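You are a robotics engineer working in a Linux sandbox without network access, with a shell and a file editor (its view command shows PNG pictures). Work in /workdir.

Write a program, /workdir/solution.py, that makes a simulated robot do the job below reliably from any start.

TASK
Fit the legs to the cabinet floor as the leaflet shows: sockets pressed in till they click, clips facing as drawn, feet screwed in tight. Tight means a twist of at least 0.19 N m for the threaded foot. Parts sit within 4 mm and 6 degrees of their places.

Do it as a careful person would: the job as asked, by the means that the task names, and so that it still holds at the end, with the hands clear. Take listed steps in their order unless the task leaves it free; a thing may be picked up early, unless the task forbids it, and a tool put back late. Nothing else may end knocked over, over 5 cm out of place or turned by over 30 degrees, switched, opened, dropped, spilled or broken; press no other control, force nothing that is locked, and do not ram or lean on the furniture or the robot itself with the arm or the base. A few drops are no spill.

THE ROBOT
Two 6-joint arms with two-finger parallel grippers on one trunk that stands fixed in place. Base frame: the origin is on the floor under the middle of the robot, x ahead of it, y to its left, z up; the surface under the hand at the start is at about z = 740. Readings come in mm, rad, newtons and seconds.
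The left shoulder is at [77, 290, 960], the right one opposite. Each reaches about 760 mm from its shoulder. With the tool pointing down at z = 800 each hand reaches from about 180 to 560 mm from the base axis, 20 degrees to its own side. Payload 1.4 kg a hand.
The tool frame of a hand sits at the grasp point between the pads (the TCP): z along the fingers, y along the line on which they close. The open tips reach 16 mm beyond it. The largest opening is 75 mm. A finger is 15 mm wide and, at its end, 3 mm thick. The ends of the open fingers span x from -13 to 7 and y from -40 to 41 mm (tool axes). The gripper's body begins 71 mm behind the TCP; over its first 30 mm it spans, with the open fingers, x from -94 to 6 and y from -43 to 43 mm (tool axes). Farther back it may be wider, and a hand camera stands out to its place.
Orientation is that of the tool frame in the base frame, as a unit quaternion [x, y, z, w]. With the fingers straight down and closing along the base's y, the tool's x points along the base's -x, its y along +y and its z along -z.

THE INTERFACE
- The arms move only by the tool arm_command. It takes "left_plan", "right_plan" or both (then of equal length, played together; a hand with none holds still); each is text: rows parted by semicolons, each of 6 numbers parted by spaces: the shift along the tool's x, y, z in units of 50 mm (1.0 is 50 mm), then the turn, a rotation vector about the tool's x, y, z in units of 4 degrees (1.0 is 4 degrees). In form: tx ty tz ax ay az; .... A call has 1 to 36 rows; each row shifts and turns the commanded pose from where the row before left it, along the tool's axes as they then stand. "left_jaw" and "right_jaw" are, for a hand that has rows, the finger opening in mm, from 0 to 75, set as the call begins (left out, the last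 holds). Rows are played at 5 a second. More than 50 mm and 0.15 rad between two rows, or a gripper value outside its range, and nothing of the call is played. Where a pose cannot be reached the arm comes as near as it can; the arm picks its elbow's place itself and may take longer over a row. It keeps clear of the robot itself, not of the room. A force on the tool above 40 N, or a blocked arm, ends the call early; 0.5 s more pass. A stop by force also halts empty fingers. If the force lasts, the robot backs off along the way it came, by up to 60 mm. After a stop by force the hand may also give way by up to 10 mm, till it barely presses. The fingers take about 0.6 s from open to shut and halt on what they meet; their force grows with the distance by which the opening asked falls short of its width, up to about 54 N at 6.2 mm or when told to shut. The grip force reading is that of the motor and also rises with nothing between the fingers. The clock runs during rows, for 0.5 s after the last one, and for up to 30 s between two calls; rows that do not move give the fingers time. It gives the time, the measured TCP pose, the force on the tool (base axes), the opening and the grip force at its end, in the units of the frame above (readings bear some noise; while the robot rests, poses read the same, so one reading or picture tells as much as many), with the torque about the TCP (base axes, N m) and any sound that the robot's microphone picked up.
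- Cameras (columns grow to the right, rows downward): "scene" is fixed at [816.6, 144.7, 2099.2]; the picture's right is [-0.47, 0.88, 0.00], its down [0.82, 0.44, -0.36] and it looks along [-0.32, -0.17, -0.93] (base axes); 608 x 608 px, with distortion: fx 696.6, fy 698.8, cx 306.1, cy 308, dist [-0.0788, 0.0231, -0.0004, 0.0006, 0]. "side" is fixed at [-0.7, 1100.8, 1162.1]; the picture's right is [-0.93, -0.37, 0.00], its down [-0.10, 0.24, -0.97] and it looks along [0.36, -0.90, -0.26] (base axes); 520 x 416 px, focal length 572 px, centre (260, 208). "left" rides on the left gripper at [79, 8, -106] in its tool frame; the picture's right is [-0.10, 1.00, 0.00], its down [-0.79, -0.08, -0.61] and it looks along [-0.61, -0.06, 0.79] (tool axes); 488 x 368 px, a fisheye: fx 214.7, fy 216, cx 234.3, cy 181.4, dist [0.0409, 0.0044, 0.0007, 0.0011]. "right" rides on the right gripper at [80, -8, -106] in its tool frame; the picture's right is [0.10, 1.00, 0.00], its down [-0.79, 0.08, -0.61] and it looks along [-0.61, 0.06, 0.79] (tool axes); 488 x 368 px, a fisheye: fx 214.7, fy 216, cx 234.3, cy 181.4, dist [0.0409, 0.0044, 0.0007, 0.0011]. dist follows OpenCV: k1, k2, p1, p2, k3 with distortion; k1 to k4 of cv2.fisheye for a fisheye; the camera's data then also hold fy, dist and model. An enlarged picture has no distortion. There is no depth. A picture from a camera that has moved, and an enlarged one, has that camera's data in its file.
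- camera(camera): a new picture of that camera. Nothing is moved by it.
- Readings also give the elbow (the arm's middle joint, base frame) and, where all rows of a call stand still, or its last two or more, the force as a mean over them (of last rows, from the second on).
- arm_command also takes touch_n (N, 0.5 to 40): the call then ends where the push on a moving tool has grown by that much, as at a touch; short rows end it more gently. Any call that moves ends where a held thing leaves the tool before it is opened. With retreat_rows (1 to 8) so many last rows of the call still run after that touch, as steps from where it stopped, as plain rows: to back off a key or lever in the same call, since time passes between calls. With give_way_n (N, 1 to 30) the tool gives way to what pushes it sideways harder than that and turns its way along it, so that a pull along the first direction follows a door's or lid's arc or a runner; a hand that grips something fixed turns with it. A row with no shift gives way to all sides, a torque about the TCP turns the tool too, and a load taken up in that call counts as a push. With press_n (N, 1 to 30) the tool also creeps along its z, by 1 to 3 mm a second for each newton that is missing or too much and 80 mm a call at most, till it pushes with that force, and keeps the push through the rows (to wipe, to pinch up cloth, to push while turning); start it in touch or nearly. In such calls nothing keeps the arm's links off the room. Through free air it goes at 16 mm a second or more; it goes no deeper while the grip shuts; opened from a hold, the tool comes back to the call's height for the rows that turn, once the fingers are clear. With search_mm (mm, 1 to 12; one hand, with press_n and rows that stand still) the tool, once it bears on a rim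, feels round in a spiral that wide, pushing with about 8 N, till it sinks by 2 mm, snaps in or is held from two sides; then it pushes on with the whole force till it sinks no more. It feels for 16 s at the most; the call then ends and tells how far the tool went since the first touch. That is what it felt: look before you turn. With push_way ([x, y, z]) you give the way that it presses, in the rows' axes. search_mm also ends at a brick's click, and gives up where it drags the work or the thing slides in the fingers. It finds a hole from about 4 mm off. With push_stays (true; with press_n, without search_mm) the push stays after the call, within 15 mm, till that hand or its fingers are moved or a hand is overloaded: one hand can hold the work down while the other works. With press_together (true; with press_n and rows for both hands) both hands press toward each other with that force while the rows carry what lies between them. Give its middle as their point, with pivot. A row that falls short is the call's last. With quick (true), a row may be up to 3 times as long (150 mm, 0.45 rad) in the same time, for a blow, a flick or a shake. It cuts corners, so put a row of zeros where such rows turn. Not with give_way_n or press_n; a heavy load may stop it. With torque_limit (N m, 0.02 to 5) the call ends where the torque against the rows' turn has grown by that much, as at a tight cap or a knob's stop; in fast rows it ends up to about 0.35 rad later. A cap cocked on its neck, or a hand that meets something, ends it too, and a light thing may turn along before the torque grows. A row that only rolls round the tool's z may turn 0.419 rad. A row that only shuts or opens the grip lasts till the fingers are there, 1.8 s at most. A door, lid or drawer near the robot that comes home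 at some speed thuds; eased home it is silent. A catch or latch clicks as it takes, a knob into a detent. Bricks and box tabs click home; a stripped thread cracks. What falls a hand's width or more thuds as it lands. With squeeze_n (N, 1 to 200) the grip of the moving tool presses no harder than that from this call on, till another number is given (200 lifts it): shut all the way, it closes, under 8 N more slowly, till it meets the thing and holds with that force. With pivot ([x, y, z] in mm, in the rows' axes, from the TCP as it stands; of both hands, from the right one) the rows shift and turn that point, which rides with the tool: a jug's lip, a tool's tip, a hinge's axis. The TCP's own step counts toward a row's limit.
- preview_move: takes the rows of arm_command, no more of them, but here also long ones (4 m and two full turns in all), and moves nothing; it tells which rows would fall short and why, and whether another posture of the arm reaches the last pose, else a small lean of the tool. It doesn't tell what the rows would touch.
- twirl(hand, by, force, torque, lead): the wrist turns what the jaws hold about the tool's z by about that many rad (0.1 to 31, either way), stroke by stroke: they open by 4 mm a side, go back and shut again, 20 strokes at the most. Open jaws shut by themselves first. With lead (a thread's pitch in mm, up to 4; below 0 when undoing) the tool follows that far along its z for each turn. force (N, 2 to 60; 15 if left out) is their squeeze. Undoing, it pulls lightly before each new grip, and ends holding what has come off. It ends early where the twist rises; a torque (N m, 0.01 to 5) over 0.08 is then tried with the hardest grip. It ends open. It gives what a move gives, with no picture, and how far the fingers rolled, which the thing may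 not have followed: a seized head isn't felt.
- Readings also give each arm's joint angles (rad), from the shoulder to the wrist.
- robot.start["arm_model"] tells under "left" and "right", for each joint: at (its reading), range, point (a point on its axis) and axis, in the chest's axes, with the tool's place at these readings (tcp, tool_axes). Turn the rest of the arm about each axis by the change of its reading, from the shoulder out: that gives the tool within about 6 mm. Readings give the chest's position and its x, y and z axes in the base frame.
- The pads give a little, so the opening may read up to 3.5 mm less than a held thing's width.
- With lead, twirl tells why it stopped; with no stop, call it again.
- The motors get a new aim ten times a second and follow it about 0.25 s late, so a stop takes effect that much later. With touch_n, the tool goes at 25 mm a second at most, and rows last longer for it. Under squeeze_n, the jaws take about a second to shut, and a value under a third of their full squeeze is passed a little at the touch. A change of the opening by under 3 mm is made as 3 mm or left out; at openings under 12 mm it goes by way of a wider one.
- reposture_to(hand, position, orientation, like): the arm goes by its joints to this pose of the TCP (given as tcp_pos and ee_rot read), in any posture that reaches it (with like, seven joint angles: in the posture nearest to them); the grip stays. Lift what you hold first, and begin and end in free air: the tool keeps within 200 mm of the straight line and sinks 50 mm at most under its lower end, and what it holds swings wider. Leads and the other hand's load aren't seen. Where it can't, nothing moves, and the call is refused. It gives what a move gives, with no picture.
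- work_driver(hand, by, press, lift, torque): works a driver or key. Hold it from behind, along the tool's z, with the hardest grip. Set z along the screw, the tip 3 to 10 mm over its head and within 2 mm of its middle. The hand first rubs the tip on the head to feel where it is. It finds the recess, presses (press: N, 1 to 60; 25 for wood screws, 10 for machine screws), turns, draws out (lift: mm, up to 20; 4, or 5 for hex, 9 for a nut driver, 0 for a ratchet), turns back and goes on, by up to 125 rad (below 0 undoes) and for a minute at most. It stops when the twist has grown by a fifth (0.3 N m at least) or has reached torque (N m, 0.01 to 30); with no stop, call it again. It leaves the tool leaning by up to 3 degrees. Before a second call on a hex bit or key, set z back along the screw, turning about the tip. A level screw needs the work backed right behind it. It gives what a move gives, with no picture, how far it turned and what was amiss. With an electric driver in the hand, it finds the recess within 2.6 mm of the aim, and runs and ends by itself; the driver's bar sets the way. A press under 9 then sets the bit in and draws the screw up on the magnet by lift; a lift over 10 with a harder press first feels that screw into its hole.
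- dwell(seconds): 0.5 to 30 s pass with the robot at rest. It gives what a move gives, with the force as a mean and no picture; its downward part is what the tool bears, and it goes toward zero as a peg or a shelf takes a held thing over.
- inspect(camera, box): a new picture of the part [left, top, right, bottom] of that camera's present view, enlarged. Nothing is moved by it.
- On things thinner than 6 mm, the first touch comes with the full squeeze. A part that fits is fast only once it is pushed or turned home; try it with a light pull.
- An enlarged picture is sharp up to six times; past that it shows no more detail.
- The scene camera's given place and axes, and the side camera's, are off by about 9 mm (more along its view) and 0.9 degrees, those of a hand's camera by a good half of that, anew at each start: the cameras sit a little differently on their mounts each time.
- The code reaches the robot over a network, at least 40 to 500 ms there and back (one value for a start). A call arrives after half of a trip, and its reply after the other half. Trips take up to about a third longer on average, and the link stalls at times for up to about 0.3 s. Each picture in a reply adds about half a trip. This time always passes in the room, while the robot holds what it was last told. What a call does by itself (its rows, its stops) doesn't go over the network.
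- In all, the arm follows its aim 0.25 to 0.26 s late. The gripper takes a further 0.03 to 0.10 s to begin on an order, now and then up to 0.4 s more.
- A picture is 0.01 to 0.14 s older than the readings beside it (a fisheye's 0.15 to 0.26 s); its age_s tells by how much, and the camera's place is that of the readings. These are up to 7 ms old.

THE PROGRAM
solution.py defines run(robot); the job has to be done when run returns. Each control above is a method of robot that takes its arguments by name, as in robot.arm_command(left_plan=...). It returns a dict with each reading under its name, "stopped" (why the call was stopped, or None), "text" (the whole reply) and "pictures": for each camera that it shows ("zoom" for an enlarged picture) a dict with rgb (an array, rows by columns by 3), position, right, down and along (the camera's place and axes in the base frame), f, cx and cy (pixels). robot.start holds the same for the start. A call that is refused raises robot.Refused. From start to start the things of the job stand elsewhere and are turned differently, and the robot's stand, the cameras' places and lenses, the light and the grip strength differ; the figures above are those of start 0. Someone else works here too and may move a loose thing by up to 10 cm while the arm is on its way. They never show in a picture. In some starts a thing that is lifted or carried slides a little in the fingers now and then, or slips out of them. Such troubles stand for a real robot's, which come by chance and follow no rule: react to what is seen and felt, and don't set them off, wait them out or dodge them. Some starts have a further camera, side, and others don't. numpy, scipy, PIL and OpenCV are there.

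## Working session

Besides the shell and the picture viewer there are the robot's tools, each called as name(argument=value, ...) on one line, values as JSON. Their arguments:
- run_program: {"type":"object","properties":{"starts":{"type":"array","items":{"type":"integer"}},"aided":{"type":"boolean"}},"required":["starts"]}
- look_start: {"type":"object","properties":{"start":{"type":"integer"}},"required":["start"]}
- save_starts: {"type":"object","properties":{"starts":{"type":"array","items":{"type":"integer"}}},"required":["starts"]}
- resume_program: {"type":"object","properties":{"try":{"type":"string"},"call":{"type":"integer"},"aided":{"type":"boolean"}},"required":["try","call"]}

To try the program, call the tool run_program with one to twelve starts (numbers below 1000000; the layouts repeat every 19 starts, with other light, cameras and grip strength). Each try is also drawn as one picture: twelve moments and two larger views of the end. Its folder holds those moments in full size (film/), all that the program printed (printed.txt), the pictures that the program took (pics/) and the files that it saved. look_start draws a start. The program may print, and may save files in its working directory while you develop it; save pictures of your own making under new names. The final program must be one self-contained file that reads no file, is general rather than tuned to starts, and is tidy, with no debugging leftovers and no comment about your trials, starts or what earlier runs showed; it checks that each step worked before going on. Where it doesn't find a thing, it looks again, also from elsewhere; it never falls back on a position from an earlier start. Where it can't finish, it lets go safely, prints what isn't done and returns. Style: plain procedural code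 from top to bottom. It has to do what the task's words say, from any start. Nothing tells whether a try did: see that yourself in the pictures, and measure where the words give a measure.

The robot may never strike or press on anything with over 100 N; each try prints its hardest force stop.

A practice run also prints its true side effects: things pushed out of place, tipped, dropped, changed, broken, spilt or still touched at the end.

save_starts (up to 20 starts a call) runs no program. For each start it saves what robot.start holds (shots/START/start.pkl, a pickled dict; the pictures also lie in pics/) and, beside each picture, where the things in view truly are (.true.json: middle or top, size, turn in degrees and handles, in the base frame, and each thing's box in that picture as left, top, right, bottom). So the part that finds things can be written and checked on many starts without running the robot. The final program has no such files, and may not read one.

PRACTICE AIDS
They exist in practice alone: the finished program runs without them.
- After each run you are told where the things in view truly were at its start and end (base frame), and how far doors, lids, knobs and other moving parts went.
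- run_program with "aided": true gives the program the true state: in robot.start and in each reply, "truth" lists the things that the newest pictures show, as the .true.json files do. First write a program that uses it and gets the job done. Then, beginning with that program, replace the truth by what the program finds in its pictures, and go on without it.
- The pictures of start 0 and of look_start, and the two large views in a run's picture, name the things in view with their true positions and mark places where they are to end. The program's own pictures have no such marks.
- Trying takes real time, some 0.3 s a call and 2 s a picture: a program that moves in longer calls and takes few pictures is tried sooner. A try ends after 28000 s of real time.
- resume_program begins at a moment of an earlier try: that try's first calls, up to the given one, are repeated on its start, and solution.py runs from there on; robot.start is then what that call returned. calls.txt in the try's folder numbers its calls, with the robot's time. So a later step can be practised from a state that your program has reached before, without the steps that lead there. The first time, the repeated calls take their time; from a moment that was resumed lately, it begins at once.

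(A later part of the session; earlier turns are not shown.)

```bash
cd /workdir; cat src/m_handle.py src/y_run.py src/z_dev.py
```

```text
SEAT = {"socket": 759.0, "tube": 774.0, "clip": 800.0, "foot": 861.0}
MOUTH = {"socket": FLOOR_Z, "tube": 800.0, "clip": 879.0, "foot": 879.0}
SQUEEZE = {"socket": 200, "tube": 200, "clip": 25, "foot": 200}

def refit(views, parts, part):
    """Measures a loose part anew, trusting one more that has been found at its place again. Gives the shift from its old pose."""
    doubt = [4, 4, 0.7, 0, 0, 0.15] if part.get("rest") else [4, 4, 2, 0.08, 0.08, 0.15]
    if part["kind"] != "clip" and abs(part["T"][2, 2]) > 0.99:
        doubt[5] = 0
    T, share = fit_part(hiding(views, but(parts, part)), part["kind"], part["T"], doubt, (9, 6, 4, 3, 2, 2))
    log("  refit", show(gap(part["T"], T)), "%.2f" % share)  #DEV
    check(share > 0.2 / np.clip(part.get("failures", 1), 1, 2), "a %s isn't seen where it was" % part["kind"])
    shift, part["T"] = T @ np.linalg.inv(part["T"]), T
    versus(part, "refit")  #DEV
    return shift

def fetch(arm, parts, part, tool, grip):
    """Picks a part up by this grip."""
    kind, width = part["kind"], GRIPS[part["kind"]][grip][1]
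    part["failures"] = part.get("failures", 0) + 1
    travel(arm, parts, within_reach(arm, raised(tool, max(915 - tool[2, 3], 80))), 2, opening_for(width))
    views = [look(arm, parts)]
    check_places(views[0], parts)
    tool = refit(views, parts, part) @ tool
    travel(arm, parts, joints_for(arm, raised(tool, 55)), 3)
    views.append(look(arm, parts))
    check_places(views[1], parts)
    tool = refit(views[-1 if part.get("rest") else 0:], parts, part) @ tool
    settle(arm, raised(tool, min(moved(part["T"], np.vstack(SHAPES[kind]))[:, 2].max() - tool[2, 3] + 24, 45)), within=1.5)
    check(sink(arm, tool, 1.5) < 5, "the fingers met something beside a %s" % kind)
    stay(arm, 1, 0, squeeze_n=SQUEEZE[kind])
    stay(arm, 2)
    rep(arm, "shut")  #DEV
    check(-4.5 < arm["width"] - width < 2.5, "a %s isn't rightly between the fingers" % kind)
    arm["grip"] = np.linalg.inv(true_pose(arm)) @ part["T"]
    arm["grip"][1, 3] = np.linalg.inv(GRIPS[kind][grip][0])[1, 3]
    arm["held"], arm["held width"], part["held"] = part, arm["width"], True
    straight(arm, raised(true_pose(arm), 55), step=12)
    part["failures"] -= 1

def sharpened(zoom):
    """Search widths that suit an enlarged picture, for a fit that is already near."""
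    return np.maximum(np.array([4, 2.5, 1.6, 1.1, 1.1]) * zoom["f"][0] / 215, 2)

def fit_held(arm, parts, view):
    """Measures how the part lies in the fingers. Gives whether it is seen there."""
    part, tool, grip = arm["held"], true_pose(arm), arm["grip"]
    kind, others = part["kind"], but(parts, part)
    views, edges = hiding([view], others), part_edges(kind, 1.0)
    doubt = [2.5, 0.6, 2.5, 0.012, 0.07, 0.012, 0.15 if kind == "clip" else 1e-4]
    place = lambda x: tool @ nudge(x[:6]) @ grip @ frame(turn(x[6] * UP))
    starts = [(0, 0, 0, 0)] + [(0, 0, 0, 0.25), (0, 0, 0, -0.25)] * (kind == "clip") + [
        (0, 6, 0, 0), (0, 0, 0.2, 0), (0, 0, -0.2, 0), (6, 0, 0, 0), (-6, 0, 0, 0), (0, 12, 0, 0), (0, 5, 0.4, 0), (0, 5, -0.4, 0)]
    fits = []
    for along, out, tip, spin in starts:
        fits.append(fit_edges(views, edges, place, doubt, (10, 7, 5, 3, 2, 2), [along, 0, out, 0, tip, 0, spin], 0.5))
        if fits[-1][1] > 0.75 * fits[-1][2]:
            break
    x, matched, seen, _ = max(fits, key=lambda fit: fit[1] / (fit[2] + 20))
    log("  held", show(x[:6]), "%.1f" % np.degrees(x[6]), matched, seen, len(fits))  #DEV
    zoom = close_up(arm, view, moved(place(x), np.vstack(SHAPES[kind])))
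    x, matched, seen, _ = fit_edges(hiding([zoom], others), edges, place, doubt, sharpened(zoom), x, 0.7)
    log("  zoom", show(x[:6]), "%.1f" % np.degrees(x[6]), matched, seen, "swell %.1f" % DEV["swell"])  #DEV
    if matched > 0.4 * seen + 10:
        arm["grip"], part["T"] = np.linalg.inv(tool) @ place(x), place(x)
    versus(part, "held")  #DEV
    return matched > 0.4 * seen + 10

def fit_lean(views, parts, tube):
    """Measures how a tube leans in its socket."""
    pivot = frame(p=[*tube["hole"], SEAT["tube"] + 8])
    place = lambda x: pivot @ nudge(np.r_[x[:2], 0, x[2:], 0]) @ frame(p=-8 * UP)
    start = np.r_[0, 0, turn_of(tube["T"][:3, :3])[:2]] if tube["T"][2, 2] < 1 else None
    x, matched, seen, _ = fit_edges(hiding(views, but(parts, tube)), part_edges("tube"), place, [0.6, 0.6, 0.04, 0.04], (8, 5, 3, 2, 2), start, 0.4)
    log("  lean", show(np.r_[x[:2], 0, x[2:], 0]), matched, seen, "top", moved(place(x), [0, 0, 105])[:2] - tube["hole"])  #DEV
    if matched > 0.4 * seen + 10:
        tube["T"] = place(x)
    versus(tube, "lean")  #DEV

def hand_for(arm, parts, goal, rise, ignored=()):
    """The cost and the hand's pose of the best way to hold the part at the goal, as it lies in the fingers now."""
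    grips = [(np.linalg.inv(arm["grip"]), arm["held width"], 0)]
    cost, tools = options(arm, arm["held"]["kind"], goal, obstacles(arm, parts, ignored), rise, grips)
    return cost[0], tools[0]

def show_held(arm, parts, tool):
    """Holds the part near this pose with nothing but the white floor behind it, and measures it there.

    Gives the picture, or None if the part isn't seen in the fingers from two places.
    """
    held = arm["held"]
    shifts = np.array([(x, y, z) for x in range(-120, 151, 15) for y in range(-180, 181, 15) for z in (0, 25, 50)], float)
    poses = frame(p=shifts) @ tool
    eye, corners = moved(poses, arm["mount"][:3, 3]), moved(poses @ arm["grip"], np.vstack(BULK[held["kind"]]))
    sight = unit(corners.mean(1) - eye)
    behind = eye + sight * ((FLOOR_Z - eye[:, 2]) / np.minimum(sight[:, 2], -0.1))[:, None]
    others = np.vstack([moved(p["T"], PART_SKIN[p["kind"]][::6]) for p in but(parts, held)] + [UP])
    spread = (unit(corners - eye[:, None]) @ sight[..., None]).min(1)
    crowd = ((unit(others - eye[:, None]) @ sight[..., None])[..., 0] > spread - 0.01).sum(1)
    cost = np.maximum(np.abs(behind[:, :2]) - [70, 85], 0).sum(1) + 0.3 * np.linalg.norm(shifts, axis=1) + 6 * np.minimum(crowd, 25)
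    Q = joints_for(arm, poses)
    cost[leeway(arm["chain"], Q) < 0.06] = np.inf
    for _ in range(2):
        best = np.argsort(cost)[:min(200, np.isfinite(cost).sum())]
        check(len(best), "a pose is out of reach")
        i = best[np.minimum(room_for(arm, Q[best], carried(arm), obstacles(arm, parts)), 12).argmax()]
        travel(arm, parts, Q[i], 3)
        view = look(arm, parts)
        if fit_held(arm, parts, view):
            return view
        cost += 100 * (np.linalg.norm(shifts - shifts[i], axis=1) < 50)
    return None

def bear_down(arm, T):
    """Pushes straight down toward T, harder step by step, till a click or to just under the arm's force stop."""
    push = force = 0
    for _ in range(5):
        push += min(36 - force, 12 if push else 16)
        force = play(arm, line(arm, T), step=8, wait=2, push=-push * UP)[arm["hand"] + "_wrist_force"][2]
        rep(arm, "push %.0f" % push)  #DEV
        if arm["aim"] is None or force > (22 if arm["clicked"] else 34):
            break
    relieve(arm)

def press_socket(arm, parts, seated, hole):
    """Sets the socket on its hole and, if it is seen to stand in the mouth, presses it home. Gives whether it clicked."""
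    arm["clicked"] = False
    above = straight(arm, raised(seated, 5), step=4, wait=2)
    rep(arm, "touch %.1f" % (above + 5))  #DEV
    look(arm, parts)
    versus(arm["held"], "touch", True)  #DEV
    if np.linalg.norm(arm["held"]["T"][:2, 3] - hole) < 1.8:
        bear_down(arm, raised(seated, 2))
        rep(arm, "eased")  #DEV
    return arm["clicked"]

def slide_on(arm, entered, seated):
    """Lowers a part that fits loosely, first a little way and then to its seat. Gives whether it got there."""
    above = straight(arm, entered, step=5, wait=2)
    rep(arm, "enter %.1f" % above)  #DEV
    if above > 6:
        return False
    for push in (0, 8):
        play(arm, line(arm, raised(seated, -3)), step=8, wait=2 + push // 8, push=-push * UP)
        above = true_pose(arm)[2, 3] - seated[2, 3]
        rep(arm, "seat %.1f" % above)  #DEV
        if above < 1.5:
            break
    return above < 3

def rise_over(kind, goal):
    return MOUTH[kind] - goal[2, 3] + 14

def put_in(arms, arm, parts, goal, step):
    """Fits the held part at its place. Gives whether that worked; if not, the part is still held."""
    part, hole = arm["held"], step[1]
    kind, rise = part["kind"], rise_over(part["kind"], goal)
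    leg = [p for p in parts if p.get("hole") == hole]
    tube = next((p for p in leg if p["kind"] == "tube"), None)
    for aside in ((0, 0), (0, 0), (2, 0), (-2, 0), (0, 2), (0, -2)):
        cost, seated = hand_for(arm, parts, goal, rise, leg)
        if not np.isfinite(cost):
            return False
        upright = seated @ arm["grip"]
        views = [show_held(arm, parts, raised(seated, rise + 12))]
        if views[0] is None or not np.isfinite(hand_for(arm, parts, goal, rise, leg)[0]):
            return False
        seated = frame(p=seated[:3, :2] @ aside * [1, 1, 0]) @ upright @ np.linalg.inv(arm["grip"])
        tip = arm["grip"][:3, 3]
        for settled in range(5):
            if tube:
                fit_lean(views[-1:] if kind == "clip" else views, parts, tube)
            lean = moved(tube["T"], HEIGHT["tube"] * UP)[:2] - hole if tube else np.zeros(2)
            mouth = frame(p=[*lean, rise - 14]) @ seated
            if not settled:
                travel(arm, parts, joints_for(arm, raised(mouth, 16)), 0)
            elif np.linalg.norm((moved(true_pose(arm), tip) - moved(mouth, tip))[:2]) < 0.6 + 0.2 * settled:
                break
            settle(arm, raised(mouth, 5), point=tip, within=0.8 if settled else 1.2)
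            views[1:] = [look(arm, parts)]
            versus(part, "hover")  #DEV
        if press_socket(arm, parts, seated, hole) if kind == "socket" else slide_on(arm, raised(mouth, -12), seated):
            versus(dict(part, T=true_pose(arm) @ arm["grip"]), "seated", True)  #DEV
            part.update(step=step, hole=hole, goal=goal, checks=0, rounds=0)
            let_go(arm, max(rise, 40))
            return True
        relieve(arm)
        straight(arm, raised(mouth, 16), step=10)
        follow_floor(arms, parts)
    return False

def letting_go(arm, parts, T):
    """The cost and the hand's pose for letting the held part go in pose T, and how far over it the fingers make that be."""
    for drop in (0, 3, 6, 12, 20):
        cost, tool = hand_for(arm, parts, raised(T, drop), 45)
        if np.isfinite(cost):
            break
    return cost + 5 * drop, tool, drop

def set_down(arm, parts, station):
    """Lets go of the held part in the station's first pose, and measures where it has come to rest, near the second."""
    part = arm["held"]
    cost, tool, drop = letting_go(arm, parts, station[0])
    check(np.isfinite(cost), "a %s can't be set down" % part["kind"])
    level = tool @ arm["grip"]
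    show_held(arm, parts, raised(tool, 45))
    tool = level @ np.linalg.inv(arm["grip"])
    travel(arm, parts, joints_for(arm, raised(tool, 25)), 2)
    look(arm, parts)
    settle(arm, raised(tool, 12), within=3)
    straight(arm, raised(tool, -2), step=4, wait=2)
    rep(arm, "set down")  #DEV
    let_go(arm, 45)
    part.update(T=station[1] @ np.linalg.inv(station[0]) @ raised(level, -drop), rest=True)
    go(arm, [within_reach(arm, raised(true_pose(arm), 50))], wait=2)
    refit([look(arm, parts)], parts, part)

# The leaflet's steps: each part's hole, its underside's height over its kind's seat, and the way that a clip's plate faces.
JOB = ([(kind, hole, 0, 0) for kind in ("socket", "tube") for hole in HOLES]
       + [("clip", HOLES[0], 0, 90), ("clip", HOLES[2], 0, 90), ("clip", HOLES[2], HEIGHT["clip"], 180), ("clip", HOLES[3], 0, 180)]
       + [("foot", hole, 0, 0) for hole in HOLES])

def set_aside(arm, parts):
    """Puts down whatever the hand holds, on a free place of the floor."""
    kind = arm["held"]["kind"]
    pairs = stations(kind, but(parts, arm["held"]), sum(LETTINGS[kind], []))
    check(len(pairs), "there is no room to set a %s down" % kind)
    set_down(arm, parts, min(pairs, key=lambda pair: letting_go(arm, parts, pair[0])[0] + 20 * (pair[0, 2, 2] < 0.99)))

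def free_hands(arms, parts):
    """Puts down or lets go of what the hands hold, and parks the arms."""
    for arm in arms:
        if np.abs(arm["q"] - PARKED).max() > 0.2:
            relieve(arm)
            if arm["held"] and arm["held"].get("hole"):
                let_go(arm, 40)
            elif arm["held"]:
                go(arm, [within_reach(arm, raised(true_pose(arm), 30))], step=12)
                set_aside(arm, parts)
            elif true_pose(arm)[2, 3] < 925:
                stay(arm, 3, max(arm["jaw"], min(arm["width"] + 11, 75)))
                go(arm, [within_reach(arm, drawn_back(true_pose(arm), 35))], step=12)
    park(arms, parts)

def do_step(arms, parts, step):
    """Makes the next move toward one step of the job. Gives whether the step is done."""
    kind, hole, height, heading = step
    goal = frame(turn(np.radians(heading) * UP), [*hole, SEAT[kind] + height])
    loose = [p for p in parts if p["kind"] == kind and not p.get("hole")]
    check(loose, "no loose %s is found" % kind)
    move = plan_move(arms, parts, loose, goal, rise_over(kind, goal), [p for p in parts if p.get("hole") == hole])
    check(move, "no hand can get at a %s" % kind)
    arm, part, tool, grip, station = move
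    log("MOVE", step, arm["hand"], middle(part).round(), "pitch %.0f" % np.degrees(np.arccos(min(1, -tool[2, 2]))), "w", GRIPS[kind][grip][1], "" if station is None else station[0][:3, 2:].T.round(2).tolist())  #DEV
    park(arms, parts, arm)
    fetch(arm, parts, part, tool, grip)
    if station is not None:
        set_down(arm, parts, station)
    elif put_in(arms, arm, parts, goal, step):
        look(arm, parts)
        versus(part, "DONE")  #DEV
    else:
        log("FAILED to put in")  #DEV
        set_aside(arm, parts)
    return "step" in part

def open_steps(parts):
    return [step for step in JOB if not any(p.get("step") == step for p in parts)]

def loose_feet(parts):
    return [p for p in parts if p["kind"] == "foot" and p.get("hole") and not p.get("tight")]

def stray_clips(parts):
    return [p for p in parts if p["kind"] == "clip" and p.get("hole") and p["checks"] < 2]

def left_to_do(parts):
    leg = lambda hole: "the %s %s leg" % ("far" if hole[0] > 0 else "near", "left" if hole[1] > 0 else "right")
    return (["fitting a %s to %s" % (kind, leg(hole)) for kind, hole, _, _ in open_steps(parts)]
            + ["tightening the foot of " + leg(p["hole"]) for p in loose_feet(parts)]
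            + ["setting a clip straight on " + leg(p["hole"]) for p in stray_clips(parts)])

def work(arms, parts):
    """Goes through the job. After a setback it frees the hands and looks for the loose parts anew."""
    setbacks, moves, upset = 0, 0, not parts
    while left_to_do(parts) and setbacks < 8 and moves < 12:
        try:
            if upset:
                free_hands(arms, parts)
                if WORLD["scene"] is None:
                    place_scene(arms)
                if open_steps(parts):
                    survey(arms, parts)
                upset = False
            checkpoint(arms, parts, 16 - len(open_steps(parts)) + sum("tight" in p or p.get("checks", 0) > 1 for p in parts))  #DEV
            moves += 1
            follow_floor(arms, parts)
            if open_steps(parts):
                if not do_step(arms, parts, open_steps(parts)[0]):
                    continue
            elif loose_feet(parts):
                screw(arms, parts, loose_feet(parts)[0])
            else:
                clip = min(stray_clips(parts), key=lambda p: (p["checks"] + 2 * (p["rounds"] > 2), p["rounds"], -p["goal"][2, 3]))
                if clip["rounds"] > 2:
                    return
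                set_clips(arms, parts, clip["hole"])
            setbacks = moves = arms[0]["shy"] = arms[1]["shy"] = 0
        except (RuntimeError, ValueError, arms[0]["robot"].Refused) as trouble:
            print("Setback:", trouble)
            log("SETBACK", trouble, "" if isinstance(trouble, RuntimeError) else __import__("traceback").format_exc())  #DEV
            upset, setbacks = True, setbacks + 1

def run(robot):
    arms, parts = [make_arm(robot, hand, np.eye(4)) for hand in ("left", "right")], []
    for arm in arms:
        play(arm, [PARKED], jaw=75)
    work(arms, parts)
    for _ in range(3):
        try:
            free_hands(arms, parts)
            break
        except (RuntimeError, ValueError, robot.Refused) as trouble:
            print("Setback:", trouble)
    print("Not done: %s." % ", ".join(left_to_do(parts)) if left_to_do(parts) else "Done.")
    for hole in HOLES: leg_state(hole, "end")  #DEV

OFF={0:(100,0),1:(0,0),2:(50,-50),3:(0,0),4:(50,150),5:(50,-50),6:(100,0),7:(150,50),8:(0,0),9:(100,50),10:(50,0),11:(100,150),12:(150,50),13:(150,0),14:(0,0),15:(0,50),16:(150,150),17:(50,50),18:(0,100)}
class Spy:
    def __init__(s,r): s.r=r;s.start=r.start;s.n=0;s.truth=r.start.get('truth');s.Refused=r.Refused;s.clock=r.start['clock']
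    def __getattr__(s,k):
        def f(**a):
            if s.clock>DEV.get('tmax',2500)+200: raise KeyboardInterrupt
            s.n+=1;o=getattr(s.r,k)(**a);s.clock=o.get('clock',s.clock)
            if o.get('truth'): s.truth=o['truth']
            if 'heard' in o['text'] and 'snap' not in o['text']: log('HEARD',[l for l in o['text'].split('\n') if 'heard' in l])
            return o
        return f
def flush_views():
    for v in KEPT:
        w={k:x for k,x in v.items() if k not in('layers','tints','rgb')}
        w['png']=cv2.imencode('.png',v['rgb'])[1]
        if 'hidden' in w: w['hidden']=cv2.imencode('.png',w['hidden'])[1]
        os.makedirs('views',exist_ok=True);pickle.dump(w,open('views/%d.pkl'%v['n'],'wb'))
    KEPT.clear()
def checkpoint(arms,parts,done):
    n=DEV['robot'].n;flush_views();log('CHECKPOINT',n,'done',done)
    pickle.dump(([{k:v for k,v in a.items() if k!='robot' and k!='reply'} for a in arms],parts,done,n),open('ck%d.pkl'%n,'wb'));pickle.dump({'bench':WORLD['bench'],'scene':dict(WORLD['scene'],layers=None,hidden=None)},open('w%d.pkl'%n,'wb'))
    if done>=DEV.get('until',99) or DEV['robot'].clock>DEV.get('tmax',2500) or os.path.exists('/workdir/STOP') or os.path.exists('STOP'): raise KeyboardInterrupt
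def restore(robot):
    arms,parts,done,robot.n=pickle.load(open(DEV['resume'],'rb'))
    for a in arms:
        a['robot']=robot;a.setdefault('shy',0)
        if DEV.get('call',robot.n)!=robot.n: a['aim']=None;a['q']=np.array(robot.start[a['hand']+'_joint angles'])[a['chain']['used']]
    robot.n=DEV.get('call',robot.n)
    w=DEV['resume'].replace('/ck','/w')
    for p in parts:
        if p.get('hole'): p.setdefault('goal',p['T']);p.setdefault('checks',0);p.setdefault('rounds',0)
    if os.path.exists(w): WORLD.update(pickle.load(open(w,'rb')))
    else:
        stands=[a['stand'] for a in arms];park(arms,parts);place_scene(arms)
        for a,s in zip(arms,stands): a['stand']=s
    return arms,parts
real_run=run
if os.path.exists('/workdir/exp.py'): exec(open('/workdir/exp.py').read())
def run(robot):
    import json,traceback
    start=int(os.getcwd().split('start')[-1].split('_')[0].split('/')[0]) if 'start' in os.getcwd() else None
    if os.path.exists('/workdir/dev.json'): DEV.update(json.load(open('/workdir/dev.json')))
    if robot.start['clock']<1: DEV['resume']=None
    if start is None: start=DEV['start']
    DEV.update(robot=Spy(robot),log=open('log.txt','w'),centre=np.array([335+OFF[start%19][0],-105+OFF[start%19][1],0.]))
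    try: work(*restore(DEV['robot'])) if DEV.get('resume') else real_run(DEV['robot'])
    except KeyboardInterrupt: print('stopped early')
    except Exception: log(traceback.format_exc());print(traceback.format_exc()[-400:])
    finally: flush_views();log('END')
```

```bash
cd /workdir; cat src/o_clips.py; cat dev.py ed.py build.py
```

```text
# A clip's plate all but outweighs its ring, so it tips over the rim that it rests on unless it lies well inward.
RIM = 20.3
# How far the lower of two clips turns when their leg is jogged for the upper.
JOG_TURN = 0.04

def look_at(arm, parts, point, way):
    """A picture that shows a point clear of the fingers, from low down and looking about along this way or against it."""
    swing, slope, far, heading, pitch = (v.ravel() for v in np.meshgrid(
        np.radians(np.arange(-180, 180, 15)), [0.6, 0.9, 1.3], [170, 220], np.arange(-180, 180, 20), [-20, 0, 20, 40]))
    poses = pointing([0, 0, 0], heading, pitch)
    eye = point + far[:, None] * unit(UP + slope[:, None] * (turn(np.multiply.outer(swing, UP)) @ way))
    poses[:, :3, 3] = eye - moved(poses, arm["mount"][:3, 3])
    sight = unit(moved(np.linalg.inv(poses @ arm["mount"]), point))
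    hand = unit(moved(np.linalg.inv(arm["mount"]), np.vstack(jaw_pieces(75))))
    good = np.flatnonzero((sight[:, 2] > 0.8) & (np.abs(sight[:, 1]) < 0.5) & ((sight @ hand.T).max(1) < 0.965))
    Q = joints_for(arm, poses[good])
    cost = (3 * np.arcsin(np.abs(np.sin(swing))) + np.abs(swing) / 5 + far / 100 - 2 * slope)[good] + 0.5 * np.linalg.norm(Q - arm["q"], axis=1)
    reached = leeway(arm["chain"], Q) > 0.08
    check(reached.any(), "a pose is out of reach")
    Q = Q[reached][np.argsort(cost[reached])[:400]]
    travel(arm, parts, Q[np.minimum(room_for(arm, Q, hand_skin(75), obstacles(arm, parts)), 18).argmax()], 3, 75)
    return look(arm, parts)

def clip_pose(goal, x):
    """A clip's pose on its leg, from its shift outward, aside and up, its roll and tip over the rim, and its turn."""
    return goal @ frame(turn(x[5] * UP)) @ frame(turn([x[3], x[4], 0]), [RIM, x[1], x[2]]) @ frame(p=[x[0] - RIM, 0, 0])

def place_by_socket(zoom, socket):
    """Corrects the place of an enlarged picture by the outline of a seated socket in it."""
    orange = cv2.dilate((tints(zoom)[..., 1] > 0).astype(np.uint8), np.ones((13, 13)))
    tube = paint(zoom, [drum(17, HEIGHT["socket"] - 5, 125), drum(29, 120, 134)], socket["T"], 3)
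    x, matched, seen, _ = fit_edges([dict(zoom, hidden=zoom["hidden"] | orange | tube)], lambda eye: outline(SHAPES["socket"][1:], eye, DARK, 1.0),
                                    lambda x: frame(p=x) @ socket["T"], [1.5] * 3, sharpened(zoom), None, 0.5)
    log("  socket", x, matched, seen)  #DEV
    if matched > 0.7 * seen + 10:
        zoom["T"] = frame(p=-x) @ zoom["T"]

def measure_clip(arm, parts, clip):
    """Finds how a clip lies on its leg, from beside its plate."""
    goal, hole = clip["goal"], clip["hole"]
    socket = next(p for p in parts if p["kind"] == "socket" and p.get("hole") == hole)
    leg = [drum(16.5, goal[2, 3] + HEIGHT["clip"], MOUTH["clip"]) + [*hole, 0]]
    over = [p for p in parts if p["kind"] in ("clip", "foot") and p.get("hole") and p["T"][2, 3] > goal[2, 3] + 10]
    edges, doubt = part_edges("clip", 1.0), [3, 2, 0.6, 0.03, 0.5, 3]
    turns = np.radians(np.arange(-180, 180, 6))
    for swing in (0, 0, 0.6, -0.6, 1.2, -1.2):
        side = unit(clip["T"][:3, 1] * [1, 1, 0])
        side = turn(swing * UP) @ side * np.copysign(1, -side[:2] @ hole)
        view = look_at(arm, parts, moved(clip["T"], [15, 0, 7]), side)
        zoom = close_up(arm, view, np.vstack([moved(goal, drum(42, 0, 14)), *hulls([socket])]))
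        place_by_socket(zoom, socket)
        view, zoom = (dict(v, hidden=v["hidden"] | paint(v, leg, grow=2)) for v in hiding([view, zoom], over))
        cover = np.array([colour_at(view, "clip", goal @ frame(turn(a * UP))).sum() for a in turns])
        peaks = np.flatnonzero((cover >= np.roll(cover, 1)) & (cover > np.roll(cover, -1)))
        fits = []
        for a in (clip.get("lie", np.zeros(6))[5], *turns[peaks[np.argsort(-cover[peaks])[:3]]]):
            for out, tip in ((-1, 0), (0, 0.24)):
                x = fit_edges([view], edges, lambda x: clip_pose(goal, x), doubt, (6, 4, 3, 2), [out, 0, 0, 0, tip, a], 0.5)[0]
                fits.append(fit_edges([zoom], edges, lambda x: clip_pose(goal, x), doubt, sharpened(zoom)[1:], x, 0.7))
        x, matched, seen, _ = max(fits, key=lambda fit: fit[1] ** 1.5 / (fit[2] + 20))
        x[5] = (x[5] + np.pi) % (2 * np.pi) - np.pi
        log("  CLIP", zoom["n"], show(x), matched, seen, moved(np.linalg.inv(clip_pose(goal, x)), view["T"][:3, 3]).round())  #DEV
        fit_edges([zoom], edges, lambda x: clip_pose(goal, x), doubt, (2,), x, 0.7); KEPT[-1]["fit"] = zoom.get("fit")  #DEV
        if matched > 0.35 * seen + 10 and np.abs(x[:3]).max() < 6:
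            clip.update(lie=x, T=clip_pose(goal, x))
            eye = moved(np.linalg.inv(clip["T"]), view["T"][:3, 3])
            if matched > 0.5 * seen + 15 and (swing or abs(x[5]) > 0.35 or abs(eye[0] - 15) < 1.2 * abs(eye[1])):
                return
    check(False, "a clip isn't seen on its leg")

def sits_well(lie, degrees):
    return np.hypot(1.6 * max(lie[4], 0), lie[5]) < np.radians(degrees) and abs(lie[3]) < 0.07 and np.linalg.norm(lie[:2]) < 3.2

def list_rubs(opening):
    """The tool's poses in a clip's frame in which a fingertip just touches the face of its plate, their costs and their ways out.

    Open fingers straddle the leg and lean aside past its foot; shut ones lean in from the front.
    """
    if opening:
        side, lean, out, spin = (v.ravel() for v in np.meshgrid([-90, 90], np.r_[-55:-24:5, 45:66:5], [3, 8, 14], np.arange(-40, 41, 8)))
        tools = (frame(turn(np.outer(np.radians(spin), UP))) @ frame(turn(np.outer(np.radians(out), [0, 1, 0])))
                 @ pointing([0, 0, 0], side, lean))
        cost = (lean / 35) ** 2 + ((out - 6) / 6) ** 2 + (spin / 14) ** 2
        fingers = np.array([np.vstack(finger_pieces(opening)[0::2][int(T[0, 1] > 0)]) for T in tools])
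        away = np.outer(np.sign(tools[:, 1, 2]), [0, -48, 0]) + [6, 0, 20]
    else:
        side, lean, spin = (v.ravel() for v in np.meshgrid(np.radians(np.arange(-90, 91, 15)), np.arange(10, 56, 7.5), np.arange(0, 360, 20)))
        tools = frame(turn(np.radians(lean)[:, None] * np.column_stack([-np.sin(side), np.cos(side), 0 * side]))) @ pointing([0, 0, 0], spin)
        cost = 5 + (lean / 25) ** 2
        fingers = np.tile(np.vstack(finger_pieces(0)[0::2]), (len(tools), 1, 1))
        away = np.tile([10.0, 0, 25], (len(tools), 1))
    corners = fingers @ np.swapaxes(tools[:, :3, :3], 1, 2)
    tip = fingers[0, :, 2] > 0
    first = corners[:, tip, 0].min(1)
    weights = np.exp((first[:, None] - corners[:, tip, 0]) / 1.5)
    touch = np.sum(weights[..., None] * corners[:, tip], 1) / weights.sum(1)[:, None]
    tools[:, :3, 3] = [36, 0, 8.5] - np.column_stack([first, touch[:, 1:]])
    good = (corners[:, ~tip, 0].min(1) > first + 0.5) & (tools[:, 0, 0] < 0.35 + opening)
    return tools[good], cost[good], away[good]

RUBS = {opening: list_rubs(opening) for opening in (75, 0)}

def plan_rub(arms, parts, clip, shy):
    """The arm, its opening, pose and way out at a clip's plate, and the turns through which to rub it, as far toward its goal as it can."""
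    riders = [p for p in parts if p["kind"] == "clip" and p.get("hole") == clip["hole"] and p["goal"][2, 3] > clip["goal"][2, 3]]
    yaw, off = clip["lie"][5], clip["lie"][5] + JOG_TURN * len(riders)
    # The finger slips and the arm falls short, so the aim lies beyond the goal.
    by = (off + np.sign(off) * (min(0.025 + 0.3 * abs(off), 0.14) + clip.get("beyond", 0))) * (abs(off) > 0.04)
    poses = clip["goal"] @ frame(turn(np.outer(np.linspace(yaw, yaw - by, int(abs(by) / 0.17) + 2), UP)))
    best = (np.inf,)
    for arm, (opening, (tools, cost, away)) in itertools.product(arms, RUBS.items()):
        fixed = obstacles(arm, parts, [clip, *riders], shy)
        for hand, used in clip.get("rubs", ()):
            cost = cost + 2.5 * (hand == arm["hand"]) * (np.abs(tools - used)[:, :3, :3].max((1, 2)) < 0.3)
        stops = frame(p=np.stack([0 * away + [-2, 0, 0], 0 * away + [6, 0, -6], away / 2 + [3, 0, -3], away], 1)) @ tools[:, None]
        alive, (spare, room) = np.arange(len(tools)), np.full((2, len(tools)), np.inf)
        for i, pose in enumerate(poses):
            solids = fixed + placed(solids_of(riders), pose @ np.linalg.inv(poses[0]))
            T = pose @ stops[alive]
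            Q = joints_for(arm, T)
            spare[alive] = np.minimum(spare[alive], leeway(arm["chain"], Q).min(1)) * (above_ground(T[:, 1], np.vstack(PALM + CAMERA)) > 5)
            Q, alive = Q[spare[alive] > 0.04], alive[spare[alive] > 0.04]
            for k in range(4):
                if len(alive):
                    room[alive] = np.minimum(room[alive], room_for(arm, Q[:, k], hand_skin(opening), solids))
                    Q, alive = Q[room[alive] > 3], alive[room[alive] > 3]
            if not len(alive):
                break
            total = cost[alive] + 300 / (room[alive] ** 2 + 5) + 0.25 / spare[alive] + (i < len(poses) - 1) * (12 + 4 * (len(poses) - i))
            if total.min() < best[0] and (i > 1 or i == len(poses) - 1):
                best = (total.min(), arm, opening, tools[alive[total.argmin()]], away[alive[total.argmin()]], poses[:i + 1])
    log("  plan %.1f" % best[0], shy)  #DEV
    return best[1:]

def creep(arm, Q, step):
    """Moves slowly through Q, and then leads on those joints that friction has kept short of its end."""
    go(arm, Q, step=step, wait=2)
    for _ in range(2):
        short = np.maximum((Q[-1] - arm["q"]) * arm["way"], 0) * arm["way"]
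        if np.linalg.norm(forward(arm["chain"], arm["q"])[1][:3] @ short) < 1.2:
            break
        go(arm, [arm["goal"] + 0.7 * short], step=step, wait=2)
    log("  creep", ((Q[-1] - arm["q"]) * arm["way"] * 1e3).round(), DEV["where"]())  #DEV

def rub(arms, parts, clip, arm, opening, tool, away, poses):
    """Pushes a clip's plate inward with a fingertip, lifts it level and draws it round by friction, and eases off.

    The depth varies from try to try, as the arm errs: a clip that rides on another takes less of it.
    """
    at = lambda pose, out, up: pose @ frame(p=[out, 0, up]) @ tool
    tries = len(clip.setdefault("rubs", []))
    depth = (3.0, 2.2, 3.8, 2.6)[tries % 4] - 0.8 * (clip["goal"][2, 3] > SEAT["clip"]) - 0.6 * (not opening)
    top = (0.5, 1.5, 0)[tries % 3]
    drop = 2 + 17 * np.clip(clip["lie"][4], 0, 0.28)
    log("RUB", clip["hole"], clip["goal"][2, 3], arm["hand"], len(poses), "x", tool[:3, 0], "z", tool[:3, 2], "o %d" % opening, "depth %.1f,%.1f drop %.1f" % (depth, top, drop), show(clip["lie"]))  #DEV
    tip = moved(np.linalg.inv(tool), [36, 0, 8.5])  #DEV
    DEV["where"] = lambda: (moved(np.linalg.inv(DEV["pose"]) @ true_pose(arm), tip) - moved(tool, tip)).round(1)  #DEV
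    DEV["pose"] = poses[0]  #DEV
    clip["rubs"].append((arm["hand"], tool))
    park(arms, parts, arm)
    travel(arm, parts, joints_for(arm, poses[0] @ frame(p=away) @ tool), 2, opening)
    look(arm, parts)
    straight(arm, at(poses[0], 6, -drop), step=10, wait=2)
    look(arm, parts)
    settle(arm, at(poses[0], 4.5, -drop), unit(UP - poses[0][:3, 0]), within=1.3, tries=3, run_up=3)
    creep(arm, joints_for(arm, np.array([at(poses[0], 3, 0.5 - drop), at(poses[0], -depth, top)]), arm["way"]), 2)
    leg_state(clip["hole"], "lifted")  #DEV
    if np.linalg.norm(gap(poses[0], poses[-1])) > 0.01:
        DEV["pose"] = poses[-1]  #DEV
        creep(arm, joints_for(arm, at(poses[1:], -depth, top), arm["way"]), 4)
        leg_state(clip["hole"], "drawn")  #DEV
    straight(arm, at(poses[-1], 4, top + 2), step=1.2)
    straight(arm, poses[-1] @ frame(p=away) @ tool, step=10)
    leg_state(clip["hole"], "left")  #DEV
    clip.update(T=poses[-1], lie=gap(clip["goal"], poses[-1]))

def jog_leg(arms, parts, clip, by):
    """Leans a leg toward a clip's plate and spins it by so many rad, holding its foot too lightly to undo it.

    The clip tips, jams and goes along. The ring of a clip under it is left as far toward that plate as it goes.
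    """
    hole, way = clip["hole"], unit(clip["T"][:3, 0] * [1, 1, 0])
    arm, poses = plan_strokes(arms, parts, hole)
    steps = min(int(abs(by) / np.radians(10)) + 1, len(poses) - 1)
    by = np.sign(by) * min(abs(by), np.radians(10) * steps)
    poses = poses[steps:] if by > 0 else poses[:-steps]
    pose = poses[np.abs(poses[:, :3, 1] @ way).argmax()]
    poses = frame(turn(np.outer(np.linspace(0, by, steps + 1), UP)) @ pose[:3, :3], pose[:3, 3])
    log("JOG", hole, arm["hand"], "%.0f" % np.degrees(by))  #DEV
    come_to_foot(arms, arm, parts, pose)
    stay(arm, 1, 0, squeeze_n=4)
    stay(arm, 2)
    go(arm, joints_for(arm, leaning(hole, way, 5) @ poses[[0, *range(steps + 1)]]), step=8)
    leg_state(hole, "rocked")  #DEV
    go(arm, [joints_for(arm, leaning(hole, way, 1.5) @ poses[-1])], step=4, wait=2)
    stay(arm, 2, 75)
    straight(arm, raised(true_pose(arm), 40), step=20)
    leg_state(hole, "righted")  #DEV
    clip["lie"][4:] = 0.26, clip["lie"][5] + by
    clip["T"] = clip_pose(clip["goal"], clip["lie"])

def set_clips(arms, parts, hole):
    """Brings a leg's clips, which screwing drags round and tips, level and to face as drawn. Counts how often they are seen so."""
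    everywhere = [p for p in parts if p["kind"] == "clip" and p.get("hole")]
    clips = sorted((p for p in everywhere if p["hole"] == hole), key=lambda p: p["goal"][2, 3])
    lower, upper, arm = clips[0], clips[-1], arms[int(hole[1] < 0)]
    rubbed, jogs = None, 0
    if all(p["checks"] == 1 for p in everywhere):
        park(arms, parts, arm)
        order(arm, "dwell", seconds=30)
    for tries in range(10 * len(clips)):
        park(arms, parts, arm)
        follow_floor(arms, parts)
        for clip in clips[::-1]:
            measure_clip(arm, parts, clip)
        leg_state(hole, "seen")  #DEV
        degrees = min(3.6 + 0.6 * (len(clips) + lower["checks"] + lower["rounds"]) + 0.1 * tries, 5.2)
        if all(sits_well(clip["lie"], degrees) for clip in clips):
            for clip in clips:
                clip["checks"] += 1
            return
        for clip in everywhere:
            clip["checks"] = min(clip["checks"], int(clip["hole"] != hole))
        if rubbed:
            short = rubbed["lie"][5] * np.sign(rubbed["was"]) > 0.06 and abs(rubbed["was"]) < 0.35
            rubbed["beyond"] = min(rubbed.get("beyond", 0) + 0.03, 0.09) * short
        # Turning the lower clip takes the upper along and upsets it, but the upper's weight keeps the lower level.
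        turns = [lower, upper] if abs(lower["lie"][5] + JOG_TURN * (not jogs)) > np.radians(degrees) or sits_well(upper["lie"], degrees) else [upper]
        if turns[0] is not lower and upper["lie"][4] > 0.07 and jogs < 1 + (abs(upper["lie"][5]) > 0.2):
            jog_leg(arms, parts, upper, -upper["lie"][5] * (abs(upper["lie"][5]) > 0.05))
            rubbed, jogs = None, jogs + 1
            continue
        plans = ((clip, plan_rub(arms, parts, clip, shy)) for clip in turns[:len(clips)] for shy in (6, 0, -3))
        rubbed, plan = next((pair for pair in plans if pair[1]), (None, None))
        if plan:
            rubbed["was"], jogs = rubbed["lie"][5], 0
            rub(arms, parts, rubbed, *plan)
        else:
            jog_leg(arms, parts, upper, -upper["lie"][5] + 0.3 * (abs(upper["lie"][5]) < 0.05) * (-1) ** tries)
    for clip in clips:
        clip["rounds"] += 1
import glob,pickle,json,time
for f in sorted(glob.glob('/workdir/src/[a-w]_*.py')): exec(compile(open(f).read(),f,'exec'))
from tr import truth
from mont import mont
from scipy.optimize import least_squares
np.set_printoptions(suppress=True,precision=2,linewidth=200)
OFF={0:(100,0),1:(0,0),2:(50,-50),3:(0,0),4:(50,150),5:(50,-50),6:(100,0),7:(150,50),8:(0,0),9:(100,50),10:(50,0),11:(100,150),12:(150,50),13:(150,0),14:(0,0),15:(0,50),16:(150,150),17:(50,50),18:(0,100)}
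def centre(i): return np.array([335+OFF[i%19][0],-105+OFF[i%19][1],0.])
ALL=[(x,y) for x in(-85,85) for y in(-160,160)]
def draw_fit(v,k=1):
    im=cv2.resize(v['rgb'][...,::-1],None,fx=k,fy=k,interpolation=cv2.INTER_CUBIC).copy()
    ok,uv,n,off,hgt,good=v['fit']
    for p,g in zip(uv,good): cv2.circle(im,tuple(np.round((p+0.5)*k-0.5).astype(int)),1,(0,255,0) if g else (0,0,255),-1)
    return im
def draw_fit(v,k=1,gamma=1):
    im=cv2.resize((255*(v['rgb'][...,::-1]/255.)**gamma).astype(np.uint8),None,fx=k,fy=k,interpolation=cv2.INTER_CUBIC).copy()
    if 'hidden' in v:
        im[cv2.resize(v['hidden'],im.shape[1::-1],interpolation=0)>0,0]=110
    if 'fit' in v:
        uv,n,off,hgt=v['fit']
        for p,g in zip(uv,(hgt>0)&(abs(off)<1.2)):
            x,y=np.round((p+0.5)*k-0.5).astype(int);im[y:y+2,x:x+2]=(0,255,0) if g else (0,0,255)
    return im
def tool_of(r,h): return frame(Rot.from_quat(r[h+'_ee_rot']).as_matrix(),r[h+'_tcp_pos'])
SETS=[96,97,98,99,100,102,103,104,107,108,112,113]
HEIGHT={'socket':41,'tube':105,'foot':44,'clip':14}
def true_part(t,c):
    kind=next(k for k in SHAPES if k in t['name']);p=np.array(t['centre'])-c
    a=np.radians(t['yaw']-90)
    if kind=='clip': p=p-12*np.array([np.cos(a),np.sin(a),0])
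    return {'kind':kind,'T':frame(turn(a*UP),[p[0],p[1],t['foot_top_z'][0]]),'tilt':t['tilt'],'centre':np.array(t['centre'])-c}
def survey_data(i):
    V,tr,S,arms=pickle.load(open(glob.glob(f'/workdir/runs/*_start{i}/survey.pkl')[-1],'rb'))
    given=V['scene']['T'];m=locate(V['scene'],HOLES,np.r_[[10]*3,[0.016]*3],0.03)
    for n in('zl','zr','zm'): V[n]['T']=V['scene']['T']@np.linalg.inv(given)@V[n]['T']
    return V,[true_part(t,centre(i)) for t in truth(i%19)],S,arms,m
def load_view(run,n):
    w=pickle.load(open(glob.glob(f'/workdir/runs/{run}*/views/{n}.pkl')[0],'rb'))
    w['rgb']=cv2.imdecode(w.pop('png'),1)
    if 'hidden' in w: w['hidden']=cv2.imdecode(w['hidden'],0)
    return w
def load_ck(run,n):
    f=glob.glob(f'/workdir/runs/{run}*/ck{n}.pkl')[0];c=pickle.load(open(f,'rb'));[a.setdefault('shy',0) for a in c[0]]
    if os.path.exists(f.replace('/ck','/w')): WORLD.update(pickle.load(open(f.replace('/ck','/w'),'rb')))
    return c
def draw_parts(v,parts,k=1,gamma=0.8):
    v=dict(v);v.pop('fit',0);im=draw_fit(v,k,gamma)
    for p in parts:
        P=outline([moved(p['T'],V) for V in SHAPES[p['kind']]],v['T'][:3,3],0,2)[0]
        P=P[(P-v['T'][:3,3])@v['T'][:3,2]>0]
        for x,y in np.round((project(v,P)+0.5)*k-0.5).astype(int):
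            if 0<=x<im.shape[1] and 0<=y<im.shape[0]: im[y,x]=(0,255,0)
    return im
def tile(ims,cols,out='/workdir/v/m.png'):
    h,w=max(i.shape[0] for i in ims),max(i.shape[1] for i in ims);rows=-(-len(ims)//cols)
    M=np.zeros((rows*h,cols*w,3),np.uint8)
    for k,i in enumerate(ims): M[k//cols*h:k//cols*h+i.shape[0],k%cols*w:k%cols*w+i.shape[1]]=i
    cv2.imwrite(out,M)
def sub(f,a,b,n=1):
    s=open('/workdir/src/'+f).read()
    if a not in s: print('MISSING',f,a[:70]);return
    open('/workdir/src/'+f,'w').write(s.replace(a,b) if n==0 else s.replace(a,b,n))
def between(f,a,b,new):
    s=open('/workdir/src/'+f).read();i=s.index(a);j=s.index(b,i) if b else len(s)
    open('/workdir/src/'+f,'w').write(s[:i]+new+s[j:])
import sys,glob
# build.py exp.py  -> dev solution with experiment ; build.py -> dev solution ; build.py final -> stripped
arg=sys.argv[1] if len(sys.argv)>1 else ''
fs=sorted(glob.glob('/workdir/src/[a-w]_*.py'))+([arg] if arg.endswith('.py') else sorted(glob.glob('/workdir/src/[x-z]_*.py')))
if arg.endswith('.py'): fs.insert(-1,'/workdir/xcommon.py')
s=''.join(open(f).read() for f in fs if not(arg=='final' and '_dev' in f))
if arg=='final': s=''.join(l for l in s.splitlines(True) if '#DEV' not in l)
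compile(s,'solution.py','exec')
open('/workdir/solution.py','w').write(s);print(len(s.splitlines()),'lines')
```

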